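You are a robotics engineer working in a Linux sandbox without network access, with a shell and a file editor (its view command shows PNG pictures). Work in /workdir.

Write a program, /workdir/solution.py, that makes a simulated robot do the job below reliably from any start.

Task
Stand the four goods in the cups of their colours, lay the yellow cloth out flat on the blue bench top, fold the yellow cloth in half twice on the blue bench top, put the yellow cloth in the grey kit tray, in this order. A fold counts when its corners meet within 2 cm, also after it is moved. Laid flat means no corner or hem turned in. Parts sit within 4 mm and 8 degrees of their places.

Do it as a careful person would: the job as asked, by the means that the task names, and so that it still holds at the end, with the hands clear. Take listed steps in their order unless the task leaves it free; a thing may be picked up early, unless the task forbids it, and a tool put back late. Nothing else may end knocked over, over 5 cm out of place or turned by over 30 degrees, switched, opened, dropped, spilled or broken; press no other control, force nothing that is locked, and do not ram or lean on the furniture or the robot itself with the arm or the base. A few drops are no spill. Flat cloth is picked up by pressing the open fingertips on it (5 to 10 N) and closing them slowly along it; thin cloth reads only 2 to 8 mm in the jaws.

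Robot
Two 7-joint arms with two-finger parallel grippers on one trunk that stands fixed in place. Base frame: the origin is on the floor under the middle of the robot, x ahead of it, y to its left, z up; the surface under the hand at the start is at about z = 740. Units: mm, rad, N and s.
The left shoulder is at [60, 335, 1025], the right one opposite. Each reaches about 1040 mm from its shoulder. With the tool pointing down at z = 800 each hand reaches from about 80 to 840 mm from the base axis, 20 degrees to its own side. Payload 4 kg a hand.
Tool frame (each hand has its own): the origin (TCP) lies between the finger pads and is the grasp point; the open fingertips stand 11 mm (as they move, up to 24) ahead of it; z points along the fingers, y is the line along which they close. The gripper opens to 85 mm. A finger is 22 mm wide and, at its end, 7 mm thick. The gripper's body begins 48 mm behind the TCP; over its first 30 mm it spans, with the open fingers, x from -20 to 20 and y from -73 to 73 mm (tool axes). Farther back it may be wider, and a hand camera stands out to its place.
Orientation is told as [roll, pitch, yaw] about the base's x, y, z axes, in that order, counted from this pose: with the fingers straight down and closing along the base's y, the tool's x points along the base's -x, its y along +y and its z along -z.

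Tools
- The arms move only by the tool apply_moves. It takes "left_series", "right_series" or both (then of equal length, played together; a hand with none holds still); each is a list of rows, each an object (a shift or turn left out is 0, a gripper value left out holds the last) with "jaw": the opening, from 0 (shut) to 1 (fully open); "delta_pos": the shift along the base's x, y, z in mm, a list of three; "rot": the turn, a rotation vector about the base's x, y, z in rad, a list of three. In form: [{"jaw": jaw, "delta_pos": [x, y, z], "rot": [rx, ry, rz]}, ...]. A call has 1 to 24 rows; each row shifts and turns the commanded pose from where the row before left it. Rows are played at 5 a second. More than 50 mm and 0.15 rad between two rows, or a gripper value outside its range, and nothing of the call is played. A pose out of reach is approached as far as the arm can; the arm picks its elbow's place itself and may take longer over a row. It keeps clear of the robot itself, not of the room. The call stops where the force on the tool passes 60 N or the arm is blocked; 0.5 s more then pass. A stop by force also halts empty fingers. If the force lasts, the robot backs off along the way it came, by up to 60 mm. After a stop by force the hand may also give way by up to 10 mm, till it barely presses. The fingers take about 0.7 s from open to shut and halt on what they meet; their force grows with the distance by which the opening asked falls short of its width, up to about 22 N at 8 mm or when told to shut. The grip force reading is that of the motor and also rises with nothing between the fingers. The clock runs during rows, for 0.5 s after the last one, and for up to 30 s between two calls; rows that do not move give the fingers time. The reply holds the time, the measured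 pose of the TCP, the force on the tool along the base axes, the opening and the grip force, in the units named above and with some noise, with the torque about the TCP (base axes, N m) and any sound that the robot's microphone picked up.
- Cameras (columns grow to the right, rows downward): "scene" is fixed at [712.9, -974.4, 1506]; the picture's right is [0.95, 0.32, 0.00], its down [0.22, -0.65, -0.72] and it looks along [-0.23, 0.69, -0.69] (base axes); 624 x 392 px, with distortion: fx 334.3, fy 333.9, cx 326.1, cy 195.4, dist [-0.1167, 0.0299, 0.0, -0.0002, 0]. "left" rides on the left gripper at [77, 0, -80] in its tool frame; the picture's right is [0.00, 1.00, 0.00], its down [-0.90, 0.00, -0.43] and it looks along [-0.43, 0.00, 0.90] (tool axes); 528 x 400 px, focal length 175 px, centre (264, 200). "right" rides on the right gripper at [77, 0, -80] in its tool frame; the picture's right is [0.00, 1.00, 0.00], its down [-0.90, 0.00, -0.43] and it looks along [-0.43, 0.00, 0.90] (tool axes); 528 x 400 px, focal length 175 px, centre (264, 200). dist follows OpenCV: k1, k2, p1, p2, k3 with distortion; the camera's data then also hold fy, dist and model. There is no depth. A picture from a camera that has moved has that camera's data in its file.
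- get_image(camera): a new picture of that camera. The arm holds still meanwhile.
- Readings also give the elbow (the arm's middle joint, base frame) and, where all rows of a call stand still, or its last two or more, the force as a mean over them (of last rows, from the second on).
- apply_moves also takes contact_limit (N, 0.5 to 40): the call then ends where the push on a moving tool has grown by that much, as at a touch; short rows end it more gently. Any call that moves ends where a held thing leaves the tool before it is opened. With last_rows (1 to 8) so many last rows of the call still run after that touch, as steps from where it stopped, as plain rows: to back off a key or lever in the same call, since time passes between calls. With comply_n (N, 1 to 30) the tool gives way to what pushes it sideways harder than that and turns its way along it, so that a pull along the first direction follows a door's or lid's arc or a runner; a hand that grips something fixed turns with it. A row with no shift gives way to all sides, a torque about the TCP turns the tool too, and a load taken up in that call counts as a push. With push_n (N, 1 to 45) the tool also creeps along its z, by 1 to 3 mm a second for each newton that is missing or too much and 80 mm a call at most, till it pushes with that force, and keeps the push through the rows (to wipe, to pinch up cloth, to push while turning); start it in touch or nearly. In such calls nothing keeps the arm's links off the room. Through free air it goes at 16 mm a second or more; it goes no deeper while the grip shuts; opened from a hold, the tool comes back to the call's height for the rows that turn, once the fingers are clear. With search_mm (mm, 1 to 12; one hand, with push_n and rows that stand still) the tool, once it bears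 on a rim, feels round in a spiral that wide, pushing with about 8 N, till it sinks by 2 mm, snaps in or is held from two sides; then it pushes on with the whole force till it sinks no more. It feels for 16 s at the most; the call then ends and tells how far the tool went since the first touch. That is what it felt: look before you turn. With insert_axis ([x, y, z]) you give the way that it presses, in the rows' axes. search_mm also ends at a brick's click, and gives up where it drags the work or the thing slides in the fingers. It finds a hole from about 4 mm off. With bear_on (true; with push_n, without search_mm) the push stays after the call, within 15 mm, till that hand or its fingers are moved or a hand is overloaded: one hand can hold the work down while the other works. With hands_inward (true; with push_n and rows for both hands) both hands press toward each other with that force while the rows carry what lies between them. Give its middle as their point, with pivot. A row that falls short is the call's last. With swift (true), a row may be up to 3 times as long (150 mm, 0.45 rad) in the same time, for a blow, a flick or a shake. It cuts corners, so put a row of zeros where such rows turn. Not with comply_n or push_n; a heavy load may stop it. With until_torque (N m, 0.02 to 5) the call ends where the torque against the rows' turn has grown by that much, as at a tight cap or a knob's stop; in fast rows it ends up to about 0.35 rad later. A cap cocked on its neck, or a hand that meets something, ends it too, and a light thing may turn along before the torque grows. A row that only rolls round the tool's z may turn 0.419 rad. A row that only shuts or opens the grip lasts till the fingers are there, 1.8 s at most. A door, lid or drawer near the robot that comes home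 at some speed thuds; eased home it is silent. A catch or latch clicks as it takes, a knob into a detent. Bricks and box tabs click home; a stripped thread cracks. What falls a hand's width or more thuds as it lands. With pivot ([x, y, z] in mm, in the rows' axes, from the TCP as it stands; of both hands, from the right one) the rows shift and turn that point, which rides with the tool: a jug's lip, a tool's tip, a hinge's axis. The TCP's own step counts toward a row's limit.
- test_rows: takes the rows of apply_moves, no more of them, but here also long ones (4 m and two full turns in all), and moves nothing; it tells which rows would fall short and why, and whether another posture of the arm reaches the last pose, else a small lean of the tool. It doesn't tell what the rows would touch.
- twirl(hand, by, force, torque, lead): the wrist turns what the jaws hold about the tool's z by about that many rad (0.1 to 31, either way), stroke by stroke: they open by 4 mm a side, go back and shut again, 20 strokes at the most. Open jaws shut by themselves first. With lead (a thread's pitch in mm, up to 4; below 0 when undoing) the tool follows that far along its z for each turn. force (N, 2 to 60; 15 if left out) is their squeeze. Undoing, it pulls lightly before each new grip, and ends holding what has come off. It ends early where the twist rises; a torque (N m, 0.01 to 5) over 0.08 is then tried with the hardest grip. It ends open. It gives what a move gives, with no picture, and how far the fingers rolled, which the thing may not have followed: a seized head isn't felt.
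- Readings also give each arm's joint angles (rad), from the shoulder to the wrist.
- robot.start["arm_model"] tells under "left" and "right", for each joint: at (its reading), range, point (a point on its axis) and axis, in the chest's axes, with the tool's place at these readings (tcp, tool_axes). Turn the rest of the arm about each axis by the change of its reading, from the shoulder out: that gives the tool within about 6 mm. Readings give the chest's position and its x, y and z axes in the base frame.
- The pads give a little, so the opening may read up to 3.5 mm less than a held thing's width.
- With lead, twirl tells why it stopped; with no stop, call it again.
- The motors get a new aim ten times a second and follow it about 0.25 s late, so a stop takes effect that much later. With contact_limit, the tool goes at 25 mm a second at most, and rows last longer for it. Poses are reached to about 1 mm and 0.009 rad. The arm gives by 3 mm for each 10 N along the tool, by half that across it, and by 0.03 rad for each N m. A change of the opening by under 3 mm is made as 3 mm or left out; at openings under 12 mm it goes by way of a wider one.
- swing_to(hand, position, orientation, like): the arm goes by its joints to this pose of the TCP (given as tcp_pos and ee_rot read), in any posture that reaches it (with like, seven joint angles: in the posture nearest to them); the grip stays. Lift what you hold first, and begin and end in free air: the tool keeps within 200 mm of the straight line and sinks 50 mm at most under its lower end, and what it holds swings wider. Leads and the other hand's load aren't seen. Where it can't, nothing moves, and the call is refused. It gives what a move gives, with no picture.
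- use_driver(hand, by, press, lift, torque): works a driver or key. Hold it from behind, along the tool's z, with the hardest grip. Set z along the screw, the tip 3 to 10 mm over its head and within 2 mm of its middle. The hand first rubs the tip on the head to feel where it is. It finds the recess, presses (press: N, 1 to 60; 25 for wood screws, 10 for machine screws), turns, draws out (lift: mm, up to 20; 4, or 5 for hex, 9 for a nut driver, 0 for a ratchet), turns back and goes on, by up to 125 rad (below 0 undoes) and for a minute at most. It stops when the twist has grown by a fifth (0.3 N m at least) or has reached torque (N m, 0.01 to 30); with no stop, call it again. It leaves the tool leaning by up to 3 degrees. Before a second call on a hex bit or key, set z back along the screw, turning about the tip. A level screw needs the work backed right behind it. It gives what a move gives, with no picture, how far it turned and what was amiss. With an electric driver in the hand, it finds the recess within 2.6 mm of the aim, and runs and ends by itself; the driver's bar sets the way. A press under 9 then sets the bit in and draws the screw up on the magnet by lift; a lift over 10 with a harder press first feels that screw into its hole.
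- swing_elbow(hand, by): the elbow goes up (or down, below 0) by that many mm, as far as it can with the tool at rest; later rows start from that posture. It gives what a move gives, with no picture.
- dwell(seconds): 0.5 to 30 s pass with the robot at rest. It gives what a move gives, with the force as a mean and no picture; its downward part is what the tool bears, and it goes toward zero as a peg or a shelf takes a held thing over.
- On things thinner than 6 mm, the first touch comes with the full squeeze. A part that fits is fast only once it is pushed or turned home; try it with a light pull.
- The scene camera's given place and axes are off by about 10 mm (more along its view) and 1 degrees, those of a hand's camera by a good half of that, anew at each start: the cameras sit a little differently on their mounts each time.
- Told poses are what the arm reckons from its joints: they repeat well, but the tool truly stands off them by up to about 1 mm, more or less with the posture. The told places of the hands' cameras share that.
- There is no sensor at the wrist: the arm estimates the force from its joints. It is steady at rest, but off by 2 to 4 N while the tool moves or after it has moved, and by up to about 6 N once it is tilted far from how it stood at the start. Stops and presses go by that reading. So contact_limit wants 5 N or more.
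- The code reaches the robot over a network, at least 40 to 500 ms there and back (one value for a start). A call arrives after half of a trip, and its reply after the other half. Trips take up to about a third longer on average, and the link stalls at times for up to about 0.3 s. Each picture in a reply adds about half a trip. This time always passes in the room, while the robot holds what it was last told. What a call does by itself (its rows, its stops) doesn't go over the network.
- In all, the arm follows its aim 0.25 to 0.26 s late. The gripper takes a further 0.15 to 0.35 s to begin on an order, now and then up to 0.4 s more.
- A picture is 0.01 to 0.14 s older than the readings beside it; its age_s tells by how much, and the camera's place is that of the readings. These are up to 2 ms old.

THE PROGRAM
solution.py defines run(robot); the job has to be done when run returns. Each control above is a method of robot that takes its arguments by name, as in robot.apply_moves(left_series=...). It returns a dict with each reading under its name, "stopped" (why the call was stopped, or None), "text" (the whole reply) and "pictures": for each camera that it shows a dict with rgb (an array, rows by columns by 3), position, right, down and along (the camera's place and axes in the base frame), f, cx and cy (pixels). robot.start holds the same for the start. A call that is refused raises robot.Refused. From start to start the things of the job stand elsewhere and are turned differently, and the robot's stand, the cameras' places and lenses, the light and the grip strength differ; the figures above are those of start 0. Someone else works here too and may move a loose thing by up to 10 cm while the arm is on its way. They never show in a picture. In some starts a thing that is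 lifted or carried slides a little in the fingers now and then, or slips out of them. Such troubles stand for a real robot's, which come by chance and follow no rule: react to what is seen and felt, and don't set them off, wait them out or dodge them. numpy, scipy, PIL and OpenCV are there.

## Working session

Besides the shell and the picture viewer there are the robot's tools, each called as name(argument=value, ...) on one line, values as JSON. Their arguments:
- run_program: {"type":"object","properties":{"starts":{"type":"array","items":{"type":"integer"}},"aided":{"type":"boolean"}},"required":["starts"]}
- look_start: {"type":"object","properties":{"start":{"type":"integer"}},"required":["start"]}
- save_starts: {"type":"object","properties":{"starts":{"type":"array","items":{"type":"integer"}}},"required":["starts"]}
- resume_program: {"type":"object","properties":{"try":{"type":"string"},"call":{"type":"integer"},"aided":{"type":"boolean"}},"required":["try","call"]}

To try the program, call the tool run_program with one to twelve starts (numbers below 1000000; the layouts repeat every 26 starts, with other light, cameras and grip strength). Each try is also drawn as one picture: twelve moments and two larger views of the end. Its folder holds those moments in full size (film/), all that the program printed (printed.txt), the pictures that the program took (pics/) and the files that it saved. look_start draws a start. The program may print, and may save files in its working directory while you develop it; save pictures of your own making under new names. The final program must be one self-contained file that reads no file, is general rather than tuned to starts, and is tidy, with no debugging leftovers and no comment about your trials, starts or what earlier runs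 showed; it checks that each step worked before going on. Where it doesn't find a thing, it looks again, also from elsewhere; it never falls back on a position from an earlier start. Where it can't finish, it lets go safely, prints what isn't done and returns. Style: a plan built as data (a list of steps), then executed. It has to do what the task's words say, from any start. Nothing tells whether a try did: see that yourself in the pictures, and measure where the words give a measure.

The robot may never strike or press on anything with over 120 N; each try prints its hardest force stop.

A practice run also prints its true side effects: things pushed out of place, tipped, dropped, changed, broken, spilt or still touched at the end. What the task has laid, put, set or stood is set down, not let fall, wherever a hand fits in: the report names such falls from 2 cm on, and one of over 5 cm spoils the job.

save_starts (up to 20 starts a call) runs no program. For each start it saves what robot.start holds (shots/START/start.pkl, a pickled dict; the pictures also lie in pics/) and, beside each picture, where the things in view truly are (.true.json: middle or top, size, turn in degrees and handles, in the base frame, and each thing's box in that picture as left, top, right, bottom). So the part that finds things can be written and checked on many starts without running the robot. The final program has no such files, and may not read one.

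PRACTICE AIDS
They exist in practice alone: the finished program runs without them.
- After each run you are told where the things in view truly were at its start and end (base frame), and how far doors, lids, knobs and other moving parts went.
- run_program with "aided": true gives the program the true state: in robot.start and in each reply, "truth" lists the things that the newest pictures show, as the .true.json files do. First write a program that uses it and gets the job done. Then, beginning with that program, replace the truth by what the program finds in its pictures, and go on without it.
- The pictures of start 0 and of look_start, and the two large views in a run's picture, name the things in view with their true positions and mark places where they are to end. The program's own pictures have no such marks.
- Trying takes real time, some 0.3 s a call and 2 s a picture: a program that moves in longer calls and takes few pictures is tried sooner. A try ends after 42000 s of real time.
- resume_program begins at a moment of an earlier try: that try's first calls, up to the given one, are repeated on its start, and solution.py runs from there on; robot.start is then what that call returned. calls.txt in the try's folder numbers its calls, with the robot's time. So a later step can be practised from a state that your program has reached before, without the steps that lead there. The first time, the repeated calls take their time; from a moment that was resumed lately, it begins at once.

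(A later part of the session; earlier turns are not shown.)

```bash
cd /workdir && wc -l src/*.py && cat src/76_fold.py
```

```text
    74 src/10_head.py
   221 src/20_arms.py
   124 src/30_views.py
   186 src/40_scene.py
   168 src/45_goods_seen.py
   203 src/50_job.py
   106 src/60_goods.py
   166 src/62_goods_plan.py
   229 src/64_goods_move.py
   143 src/70_cloth_seen.py
   284 src/72_cloth_hands.py
   157 src/73_smooth.py
   191 src/74_spread.py
   304 src/76_fold.py
    49 src/90_plan.py
  2605 total
# ---------------------------------------------------------------- folding the cloth and stowing it

# All layers of the folded cloth are taken by their faces, at a corner that sticks out over the bench's near edge.
OVERHANG = 30.0    # any farther and the corner droops
SKEW = -0.5        # the cloth is turned by this much, so that its other near corner stays on the bench
SLOPE = 0.9        # the right hand lies this far over, with its fingers pointing left
SLOPING_PLACE = np.array([470.0, -330.0])    # here it can be laid over and set upright without its wrist passing straight
# The way of the hands in the second fold: share of the distance, height, share of the half turn, slack between them.
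ARCH = [(0.03, 22, 0.03, 3), (0.15, 65, 0.2, 8), (0.33, 102, 0.38, 12), (0.5, 115, 0.52, 12),
        (0.68, 102, 0.66, 12), (0.84, 68, 0.82, 8), (0.95, 32, 0.97, 4), (1.0, 14, 1.0, 2)]
# The way of the hand to the tray and into it: distance along the cloth's diagonal, height, roll.
# Hanging cloth curls toward its underside, so it is laid upside down and its flanks fall open.
ASCENT = [(15, 45, 0.3), (70, 130, 0.9), (130, 255, 1.3)]
DESCENT = [(215, 255, 1.3), (210, 205, 1.3), (150, 175, 1.45), (90, 125, 1.85), (40, 70, 2.45), (12, 30, 2.9), (0, 11, np.pi)]


class Sheet(namedtuple("Sheet", "near_open far_open far_crease near_crease")):
    """The corners of folded cloth that lies with its last crease on the left."""

    @classmethod
    def seen(cls, job):
        side, axis = job.crease, -across(job.crease)
        return cls(*(job.cloth.tips[job.cloth.corner_toward(a * axis + b * side)] for a, b in ((-1, -1), (1, -1), (1, 1), (-1, 1))))

    @classmethod
    def planned(cls, job, y, length):
        corner, axis = np.array([job.bench.near - OVERHANG, y]), along(SKEW)
        return cls(*(corner + a * length * axis + b * CLOTH / 2 * across(axis) for a, b in ((0, 0), (1, 0), (1, 1), (0, 1))))

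    @property
    def axis(self):
        return unit(self.far_open + self.far_crease - self.near_open - self.near_crease)

    @property
    def middle(self):
        return np.mean(self, 0)

    def bite(self, bench):
        """Where the tip of the finger under the overhanging corner belongs."""
        return np.array([bench.near - VAR["xin"], self.near_open[1] + VAR["bite"]])

    def crease_grip(self, outline=None):
        """One finger stands on the cloth while the other sweeps the crease up against it."""
        side, point = across(self.axis), self.near_crease + VAR["inset"] * self.axis
        if outline:
            offsets = outline.points - point
            point = point + side * (offsets[np.abs(offsets @ self.axis) < 11] @ side).max()
        w = VAR["bitel"] + VAR["gap"]
        return Grip(point + (w / 2 - VAR["bitel"]) * side, heading(self.axis) + np.pi, w, -w / 2 * side, VAR["tiltl"])


def aslant(tip, jaw, yaw=np.pi, way=np.pi / 2, slope=SLOPE):
    """The pose with the fingers sloping down toward a heading, and the tip of the lower finger's pad at tip."""
    rot = tool(yaw, 0.0, slope * along(way))
    return Pose(tip + jaw / 2 * rot[:, 1] * np.sign(rot[2, 1]) - fingertip(jaw) * rot[:, 2], rot, jaw)


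def check_folds(outline, length, leeway=0.0):
    """Layers that do not lie on each other make the outline too large or ragged, and crumpled ones too small."""
    excess = np.sort(np.linalg.norm(np.roll(outline.tips, -1, 0) - outline.tips, axis=1)) - np.repeat([CLOTH / 2, length], 2)
    debug("size?", outline.spread, excess, outline.corner_gaps, outline.raggedness)
    if max(excess.max() - 16, -25 - excess.min(), outline.corner_gaps.max() - 17) > leeway:
        raise Spoilt("the folds are uneven")


def plan_first_fold(job):
    """The lift by both ends of the cloth's middle line, or None if the arms cannot make it. The half that comes
    to lie below has the longer way round the bend at the fingers, and gets an allowance for it."""
    sides = np.roll(job.cloth.frame, -1, 0) - job.cloth.frame
    opening = min(38.0 + 20 * job.missed_folds, 78.0)
    grips = side_grips(job.cloth, int(abs(sides[0, 1]) > abs(sides[1, 1])), 0.5, 12.0, opening)
    hold, lay, comfort = best_hold(job, grips, lambda _: plan_drags(job, CLOTH, (CLOTH - opening) / 2 + 15, [15]))
    hold = Hold({hand: grip._replace(xy=grip.xy + 2 * across(along(hold.heading))) for hand, grip in hold.grips.items()})
    return Lift("fold", hold, lay) if comfort >= 0 else None


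def fold_once(job):
    """Lift the cloth so that it hangs in two equal halves, lay it down like that, and check its new size."""
    lift = is_square(job.cloth) and plan_first_fold(job)
    if not lift:
        raise Spoilt("the cloth does not lie ready")
    _, hold, lay = lift
    debug_hold(hold, lay)
    if not pinch(job, hold):
        job.missed_folds += 1
        raise Spoilt("the fingers missed the cloth")
    hold = Hold({hand: grip._replace(xy=job.arms.tip(hand)[:2]) for hand, grip in hold.grips.items()})
    hang_and_lay(job, hold, lay)
    open_hands(job, dict.fromkeys(HANDS, 28 * lay.direction), 50.0)
    job.go({hand: Pose(job.arms.pos(hand) + at(SIDE[hand] * 50 * along(lay.heading), 50.0)) for hand in HANDS})
    job.cloth_place, job.crease = lay.end - 55 * lay.direction, lay.direction
    look_at_cloth(job, "folded")
    check_folds(job.cloth, CLOTH)


def slide_path(job, grips, goal, angle):
    """The poses of hands that press on the cloth while its middle goes to the goal and it turns by the angle."""
    middle = job.cloth.middle
    return [{hand: reaching(hand, at(middle + share * (goal - middle) + turned(grip.xy - middle, share * angle), BENCH_Z + 7),
                            grip.yaw + share * angle, grip.opening, level=True) for hand, grip in grips.items()}
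            for share in np.linspace(0, 1, 2 + int(abs(angle) / 0.27))]


def plan_slide(job, goals, angle):
    """The goal, preferably the first, and the path that suit the arms best. Long cloth buckles if one hand turns it
    or pushes much of it ahead, so it is turned by two hands and slid by its leading part."""
    def comfort(option):
        goal, path = option
        corners = goal + turned(job.cloth.frame - middle, angle)
        limits = [60.0 + 10 * ("left" in path[0]), 3 * clearance(job, [*path[0].values(), *path[-1].values()]),
                  3 * cloth_room(job, corners + [60, 0]).min() + 80]
        limits += [roll_room(hand, [poses[hand] for poses in path]) for hand in path[0]]
        limits += [2 * arm_gap(poses) for poses in path if len(poses) == 2]
        return min(limits) - 200 * max(slant(pose) for poses in path for pose in poses.values()) - 0.05 * norm(goal - goals[0])

    middle, axis, long = job.cloth.middle, across(job.crease), job.cloth.spread > 0.37
    if long and angle:
        spots = [dict(zip(HANDS, (middle + reach * axis, middle - reach * axis))) for reach in (102, -102)]
    else:
        spots = [{hand: middle + long * 40 * (unit(goals[0] - middle) @ axis) ** 3 * axis} for hand in HANDS]
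    holds = [{hand: Grip(xy, heading(job.crease) + flip, 76.0) for (hand, xy), flip in zip(spot.items(), flips)}
             for spot in spots for flips in itertools.product((0, np.pi), repeat=len(spot))]
    return max(((goal, slide_path(job, grips, goal, angle)) for goal in goals for grips in holds), key=comfort)


def slide_cloth(job, goals, angle):
    """Press open fingertips on the folded cloth and slide it, as it is, to one of the goals, turning it by the angle."""
    job.cloth_place, path = plan_slide(job, goals, angle)
    hands = list(path[0])
    approach(job, path[0], path[-1])
    job.go({**dict.fromkeys(hands, Pose()), "rows": 6}, push_n=VAR["slide"])
    debug("slide from", [job.arms.tip(hand) for hand in hands], job.cloth_place)
    sunk = {hand: (job.arms.tip(hand)[2] - BENCH_Z - 7) * UP for hand in hands}
    job.go(*({**{hand: Pose(pose.pos + sunk[hand], pose.rot) for hand, pose in poses.items()}, "step": 15, "rows": 3}
             for poses in path[1:]), {}, push_n=VAR["slide"])
    job.draw_back({hand: Pose(job.arms.pos(hand) + 60 * UP) for hand in hands})
    look_at_cloth(job, "turned")
    job.crease = job.cloth.side_point(job.cloth.side_toward(-turned(job.crease, 0.9 * angle)))[1]


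def present_corner(job, length, comfort):
    """Slide the cloth until its open corner overhangs the bench's edge, at the place that the function comfort rates best."""
    goal = max((Sheet.planned(job, y, length) for y in np.arange(0.0, 270, 10)), key=comfort)
    for _ in range(6):
        check_folds(job.cloth, length, 10.0)
        sheet = Sheet.seen(job)
        droop = max(length - 3 - norm(sheet.far_open - sheet.near_open), 0) * sheet.axis
        angle, shift = wrap(SKEW - heading(sheet.axis)), goal.near_open - sheet.near_open + droop
        debug("present", angle, shift, comfort(goal), droop)
        if abs(angle) > 0.12:
            places = [goal.middle + [x, y] for x in (25, 75, 125) for y in (0, -40)]
            slide_cloth(job, places, np.clip(angle + np.copysign(0.04, angle), -1.9, 1.9))
        elif abs(shift[0]) > 5 or abs(shift[1]) > 15:
            slide_cloth(job, [job.cloth.middle + shift + 3 * unit(shift)], 0.0)
        else:
            return sheet._replace(near_open=sheet.near_open - droop)
    raise Trouble("the cloth could not be slid to the bench's edge")


def take_corner(job, bite, thickness):
    """Pass the right hand's lower finger under the overhanging corner from the side, lift the corner with it,
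    move it in over the bench and shut the fingers. The opening tells whether they hold all layers."""
    def pose(x, y, z, jaw=66.0):
        return aslant(np.array([job.bench.near + x, bite[1] + y, BENCH_Z + z]), jaw)

    high = above(pose(-23, -58, 30))
    job.go(*job.travel("right", high._replace(pos=at(SLOPING_PLACE, high.pos[2]))),
           {"right": Pose(np.maximum(high.pos, [420, -np.inf, 0]))}, {"right": high})
    way = [(-23, -58, 30, 48), (-23, -58, -26, 15), (-23, -6, -26, 12), (-20, -5, -8, 10), (-17, -4, 11, 10)]
    job.go(*({"right": pose(x, y, z), "step": step} for x, y, z, step in way),
           *({"right": aslant(at(bite, BENCH_Z + 11), jaw), "step": 8} for jaw in np.linspace(66.0, 0.0, 6)), {"rows": 4})
    debug_look(job, "right", "taken")
    if not thickness < job.arms.opening("right") < 18:
        leave_corner(job, 3.0)
        raise Trouble("the fingers missed the corner")


def take_corners(job, sheet):
    """Take the open corner of the halved cloth with the right hand, and then the end of its crease with the left one."""
    grip = sheet.crease_grip(job.cloth)
    hold = Hold({"left": grip}); hold.heading = heading(across(sheet.axis))
    poses = hold.open_poses(7)
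    approach(job, poses)
    take_corner(job, sheet.bite(job.bench), 1.9)
    for push in (14.0, 18.0, 10.0):
        job.go({**poses, "step": 15})
        if gather(job, {"left": grip}, push):
            return
    leave_corner(job, 3.0)
    raise Trouble("the fingers missed the crease")


def leave_corner(job, rise):
    """Open the right hand without moving its lower finger, and draw that finger out, level or rising by the rise."""
    rot = job.arms.rot("right")
    here, back = job.arms.pos("right") + 7 * rot[:, 1] * np.sign(rot[2, 1]), -unit(rot[:2, 2])
    debug_look(job, "right", "down")
    job.go({"right": Pose(here, None, job.arms.opening("right") + 14)}, {"rows": 3})
    job.draw_back({"right": Pose(here + at((30 - 0.4 * rise) * back, rise)), "step": 10})
    job.draw_back({"right": Pose(here + at(35 * back, 90.0))})
    job.go(job.rise("right"))


def arch_legs(job, sheet, starts):
    """The legs on which the hands take the near corners from these places over to the far ones, turning them upside down."""
    side, skew = across(sheet.axis), heading(sheet.axis)
    trips = {}
    for hand, (near, far) in zip(HANDS, ((sheet.near_crease, sheet.far_crease), (sheet.near_open, sheet.far_open))):
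        trips[hand] = (near + far - 2 * starts[hand]) @ unit(far - near) * unit(far - near)
    legs = []
    for share, height, rolled, slack in ARCH:
        slack *= VAR["slack"]
        left, right = (at(starts[hand] + share * trips[hand] - SIDE[hand] * slack / 2 * side, BENCH_Z + height) for hand in HANDS)
        legs.append({"left": reaching("left", left + 2 * UP, skew + (1 + 0.9 * rolled) * np.pi, 0.0, -VAR["splay"] * min(3 * share, 1) * side),
                     "right": aslant(right, 0.0, np.pi - rolled * (np.pi - 2 * skew), np.pi / 2 + 2 * rolled * skew), "step": 20})
    return legs


def corner_comfort(job, sheet):
    """How well the right hand can take the overhanging corner; of good places, those nearer to the tray are better."""
    poses = [aslant(at(sheet.bite(job.bench) + [-12, y], BENCH_Z), 50.0) for y in (-55, 0)]
    room = cloth_room(job, np.array(sheet) + [OVERHANG + 40, 0]).min()
    return min(15.0, 3 * room, 3 * clearance(job, poses), *(ease("right", pose.pos, pose.rot) for pose in poses)) - 0.02 * sheet.near_open[1]


def arch_comfort(job, sheet):
    """How well the hands can make the second fold; the left one pinches best when it stands upright."""
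    grip = sheet.crease_grip()
    legs = arch_legs(job, sheet, {"left": grip.xy + grip.draw, "right": sheet.bite(job.bench)})
    limits = [corner_comfort(job, sheet), 3 * clearance(job, [leg[hand] for leg in legs for hand in HANDS])]
    limits += [ease(hand, *leg[hand][:2]) + 30 for leg in legs for hand in HANDS]
    return min(limits) - 60 * slant(Hold({"left": grip}).open_poses(5)["left"])


def fold_again(job):
    """Take both near corners, carry them over and lay them on the far ones."""
    sheet = present_corner(job, CLOTH, lambda sheet: arch_comfort(job, sheet))
    side = across(sheet.axis)
    take_corners(job, sheet)
    job.go(*arch_legs(job, sheet, {hand: job.arms.tip(hand)[:2] for hand in HANDS}), {})
    if len(holding(job)) < 2:
        raise Spoilt("the cloth slipped out of the fingers")
    debug_look(job, "left", "down")
    here = job.arms.pos("left")
    job.go({"left": Pose(here + at(16 * side, -3.0), None, 36.0), "rows": 3}, {})
    job.draw_back({"left": Pose(here + at((18 + VAR["flop"]) * side, -3.0)), "step": 10})
    job.draw_back({"left": Pose(here + at((28 + VAR["flop"]) * side, 90.0))})
    leave_corner(job, 3.0)
    job.go({"right": Pose(at(SLOPING_PLACE, job.arms.pos("right")[2]))})
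    job.cloth_place, job.crease = sheet.middle + CLOTH / 4 * sheet.axis, -sheet.axis
    look_at_cloth(job, "folded")
    check_folds(job.cloth, CLOTH / 2)


def stow_legs(job, sheet, yaw, slope):
    """The legs on which the right hand lifts the folded cloth by its corner, lets it hang with the fingers at a slope,
    and lays it in the tray with its diagonal at the yaw."""
    tip = sheet.bite(job.bench)
    diagonal = unit(sheet.far_crease - tip)
    way = yaw - np.pi / 2 + heading(diagonal)
    end = job.tray.point(CLOTH_BAY, 0) - norm(sheet.middle - tip) * along(yaw) + 10 * along(way)
    poses = [aslant(at(tip + ahead * diagonal, BENCH_Z + height), 0.0, np.pi - roll, np.pi / 2, np.interp(height, (45, 255), (SLOPE, slope)))
             for ahead, height, roll in ASCENT]
    poses += [aslant(at(end + back * along(yaw), TRAY_FLOOR_Z + height), 0.0, way + np.pi / 2 - roll, way, np.interp(height, (30, 205), (0.6, slope)))
              for back, height, roll in DESCENT]
    return [{"right": pose, "step": 25} for pose in poses]


def plan_stow(job, sheet):
    """Of the legs that the arm can make, those with the steepest slope: it lets the cloth hang most freely."""
    def comfort(legs):
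        poses = [leg["right"] for leg in legs]
        return min(0.0, roll_room("right", poses), 3 * clearance(job, poses[3:]) + 30, *(ease("right", pose.pos, pose.rot) for pose in poses))

    return max((stow_legs(job, sheet, job.tray.yaw + np.pi / 4 + k * np.pi / 2, slope)
                for slope in (1.1, 0.85, 0.6) for k in (1, 2, 3, 0)), key=comfort)


def carry_to_tray(job):
    """Take the folded cloth by its four corners together, lift it and lay it in the tray's bay."""
    sheet = present_corner(job, CLOTH / 2, lambda sheet: corner_comfort(job, sheet))
    job.shift(PARKED)
    find_tray(job)
    legs = plan_stow(job, sheet)
    take_corner(job, sheet.bite(job.bench), 3.1)
    job.go(*legs[:4], {"rows": 3})
    debug_look(job, "right left", "hanging")
    if "right" not in holding(job):
        raise Spoilt("the cloth slipped out of the fingers")
    job.cloth_place = job.tray.point(CLOTH_BAY, 0)
    job.go(*legs[4:], {})
    leave_corner(job, 28.0)


def stow_cloth(job):
    """Put the folded cloth in the tray, and check that all of it lies there, still folded."""
    if job.tray.distance(job.cloth.middle) > 0:
        carry_to_tray(job)
    bay = job.tray.point(CLOTH_BAY, 0)
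    outline, _ = trace_cloth(job.look_from("right", viewpoint("right", bay, 930.0, facing("right", bay, 0.5))), TRAY_FLOOR_Z + 5)
    debug_tell(job, "stowed", outline)
    if not outline or job.tray.distance(outline.points).max() > 0:
        raise Spoilt("the cloth is not all in the tray")
    check_folds(outline, CLOTH / 2)
```

```bash
cd /workdir; cat dev/mock2.py
```

```text
# kinematic dry run of the cloth stage with scripted outlines: catches code errors, reports reach and arm gaps
import sys,os; os.chdir('/tmp'); src=open('/workdir/solution.py').read(); exec(compile(src,'solution.py','exec'))
def poly(P):
    P=np.array(P,float); return Outline(np.concatenate([np.linspace(a,b,60,endpoint=False) for a,b in zip(P,np.roll(P,-1,0))]))
def rect(c,d,l,w): return poly([c+d*a*l/2+across(d)*b*w/2 for a,b in ((-1,-1),(1,-1),(1,1),(-1,1))])
import pickle; MODEL=pickle.load(open('/workdir/dev/ik.pkl','rb'))[0]
class R:
    class Refused(Exception): pass
    def __init__(s):
        s.c={h:Chain(MODEL[h],[0,0,1025]) for h in HANDS}; s.q={h:s.c[h].at.copy() for h in HANDS}; s.swings=0
        s.p={h:s.c[h].tcp+[0,0,1025] for h in HANDS}; s.r={h:np.array(MODEL[h]['tool_axes']).T for h in HANDS}; s.w={h:85.0 for h in HANDS}; s.start=s.read(); s.worst={}; s.rows=0
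    def read(s):
        d={'stopped':None,'t':0,'arm_model':MODEL,'chest position':[0,0,1025]}
        for h in HANDS:
            d[h+'_tcp_pos']=s.p[h].tolist(); d[h+'_ee_rot']=Rotation.from_matrix(s.r[h]@FINGERS_DOWN).as_euler('xyz'); d[h+'_gripper_width']=max(s.w[h],4)
            d[h+'_joint angles']=s.q[h].tolist(); d[h+'_contact_force']=[0,0,0]; d[h+'_elbow']=s.c[h].frames(s.q[h])[0][3]
        return d
    def settle(s,h):
        c=s.c[h]; Q=np.eye(3)
        for own in turn(c.axes*(s.q[h]-c.at)[:,None]): Q=Q@own
        Q=Q@np.array(MODEL[h]['tool_axes']).T; s.q[h]=c.after(s.q[h],dict(delta_pos=s.p[h]-c.frames(s.q[h])[2],rot=Rotation.from_matrix(s.r[h]@Q.T).as_rotvec()))
    def swing_elbow(s,hand,by):
        c=s.c[hand]; s.swings+=1
        for _ in range(200):
            P,A,t=c.frames(s.q[hand]); n=np.linalg.svd(np.c_[np.cross(A,t-P)/1000,A].T)[2][-1]*0.03
            z=[c.frames(s.q[hand]+k*n)[0][3][2] for k in (0,1,-1)]; k=np.argmax(z)
            if k==0: break
            s.q[hand]=s.q[hand]+n*(0,1,-1)[k]
        s.settle(hand); return s.read()
    def swing_to(s,hand,**k):
        print(' SWING',hand,end=''); s.q[hand]=s.c[hand].at.copy(); s.p[hand]=s.c[hand].tcp+[0,0,1025]; s.r[hand]=np.array(MODEL[hand]['tool_axes']).T; return s.read()
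    def apply_moves(s,**k):
        n=len(k.get('left_series') or k['right_series']); assert n<=24
        for i in range(n):
            s.rows+=1
            for h in HANDS:
                if h+'_series' in k:
                    row=k[h+'_series'][i]; assert norm(row['delta_pos'])<=50 and norm(row['rot'])<=0.15
                    s.p[h]=s.p[h]+row['delta_pos']; s.r[h]=turn(row['rot'])@s.r[h]; s.w[h]=row.get('jaw',s.w[h]/85)*85
                    s.q[h]=s.c[h].after(s.q[h],row); s.settle(h)
                a=posture(h,s.p[h],s.r[h]); q=s.q[h]; lim=np.minimum(q-s.c[h].ranges[:,0],s.c[h].ranges[:,1]-q)
                for key,v in (('span',735-a.span),('j%d'%(lim.argmin()+1),100*lim.min()+8),('q2',100*q[1]+12),('q6',100*q[5]-10),('wall',job.bench.left-s.c[h].frames(q)[0][3][1]-55),('low',hand_corners(Pose(s.p[h],s.r[h],s.w[h]))[:,2].min()-740)): s.worst[h[0]+key]=min(s.worst.get(h[0]+key,999),v)
            g=arm_gap({h:Pose(s.p[h],s.r[h]) for h in HANDS})
            if g<s.worst.get('gap',999): s.GP=(s.p['left'].round(),s.p['right'].round())
            s.worst['gap']=min(s.worst.get('gap',999),arm_gap({h:Pose(s.p[h],s.r[h]) for h in HANDS}))
        return s.read()

def report(label):
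    print(' ',label,{k:round(float(v)) for k,v in rob.worst.items() if v<(-8 if k[1:]=='low' else 0 if k[1:]=='span' else 15)} or '',f'sw{rob.swings}',rob.GP if rob.worst.get('gap',99)<15 else '',end=''); rob.worst.clear(); rob.swings=0
def debug(*a): pass
def note(*a): pass
def debug_tell(*a): pass
def debug_look(job,h,label):
    report(label)
    if os.environ.get('Q'): print(rob.q['right'].round(2))
C={}
_slide=plan_slide
def plan_slide(job,goals,angle):
    t=time.time(); g,path=_slide(job,goals,angle); C['c']=g-3*unit(g-C['c']); C['d']=along(heading(C['d'])+angle-0.04*np.sign(angle))
    if os.environ.get('Q'): print('slide',list(path[0]),g.round(),round(angle,2),max(slant(p) for q in path for p in q.values()),round(time.time()-t,2))
    return g,path
import time
def trace_cloth(view,level=0): return rect(C['c'],C['d'],157,C['l']),True
_leave=leave_corner
def leave_corner(job,rise):
    _leave(job,rise)
    if rise<10: a=-across(C['d']); C.update(c=C['c']+79*a,d=-a,l=157)
    else: C.update(c=job.tray.point(CLOTH_BAY,0),d=along(job.tray.yaw))
_ps=plan_stow
def plan_stow(job,sheet):
    L=_ps(job,sheet); P=[l['right'] for l in L]
    print(' [slope %.2f way %.2f ease %d roll %d clear %d]'%(slant(P[3]),heading(P[-1].rot[:2,2]),min(ease('right',p.pos,p.rot) for p in P),roll_room('right',P),clearance(job,P[3:])),end=''); return L
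_tc=take_corners
def take_corners(job,sheet):
    _tc(job,sheet); print(' y0 %d lean %.2f'%(sheet.near_open[1],slant(job.pose('left'))),end='')
def find_tray(job): job.look_from('right',viewpoint('right',job.tray.point(53,0),1000,facing('right',job.tray.point(53,0),0.3),0.1))
Job.look=lambda s,h:None
for b,t in sorted(set(pickle.load(open('/workdir/dev/layouts.pkl','rb')))):
    rob=R(); job=Job.__new__(Job); job.robot=rob; job.arms=Arms(rob); job.bench=Bench(*b); job.arms.side_wall=b[3]
    job.goods={}; job.seated=set(GOODS); job.lost=set(); job.load=None; job.overhang=False; set_tray(job,Tray(*t))
    C.update(c=np.array([b[0]+95,max(t[1]+108+190,0) if t[2]==0 else 230.]),d=along(0.0),l=315); job.crease=C['d']; job.cloth_place=C['c']
    print(int(b[0]),int(b[3]),end=''); look_at_cloth(job); rob.worst.clear(); rob.swings=0
    try: fold_again(job); report('F'); stow_cloth(job); job.shift(PARKED); report('S')
    except Trouble as e: print('TROUBLE',e,end='')
    print()
```

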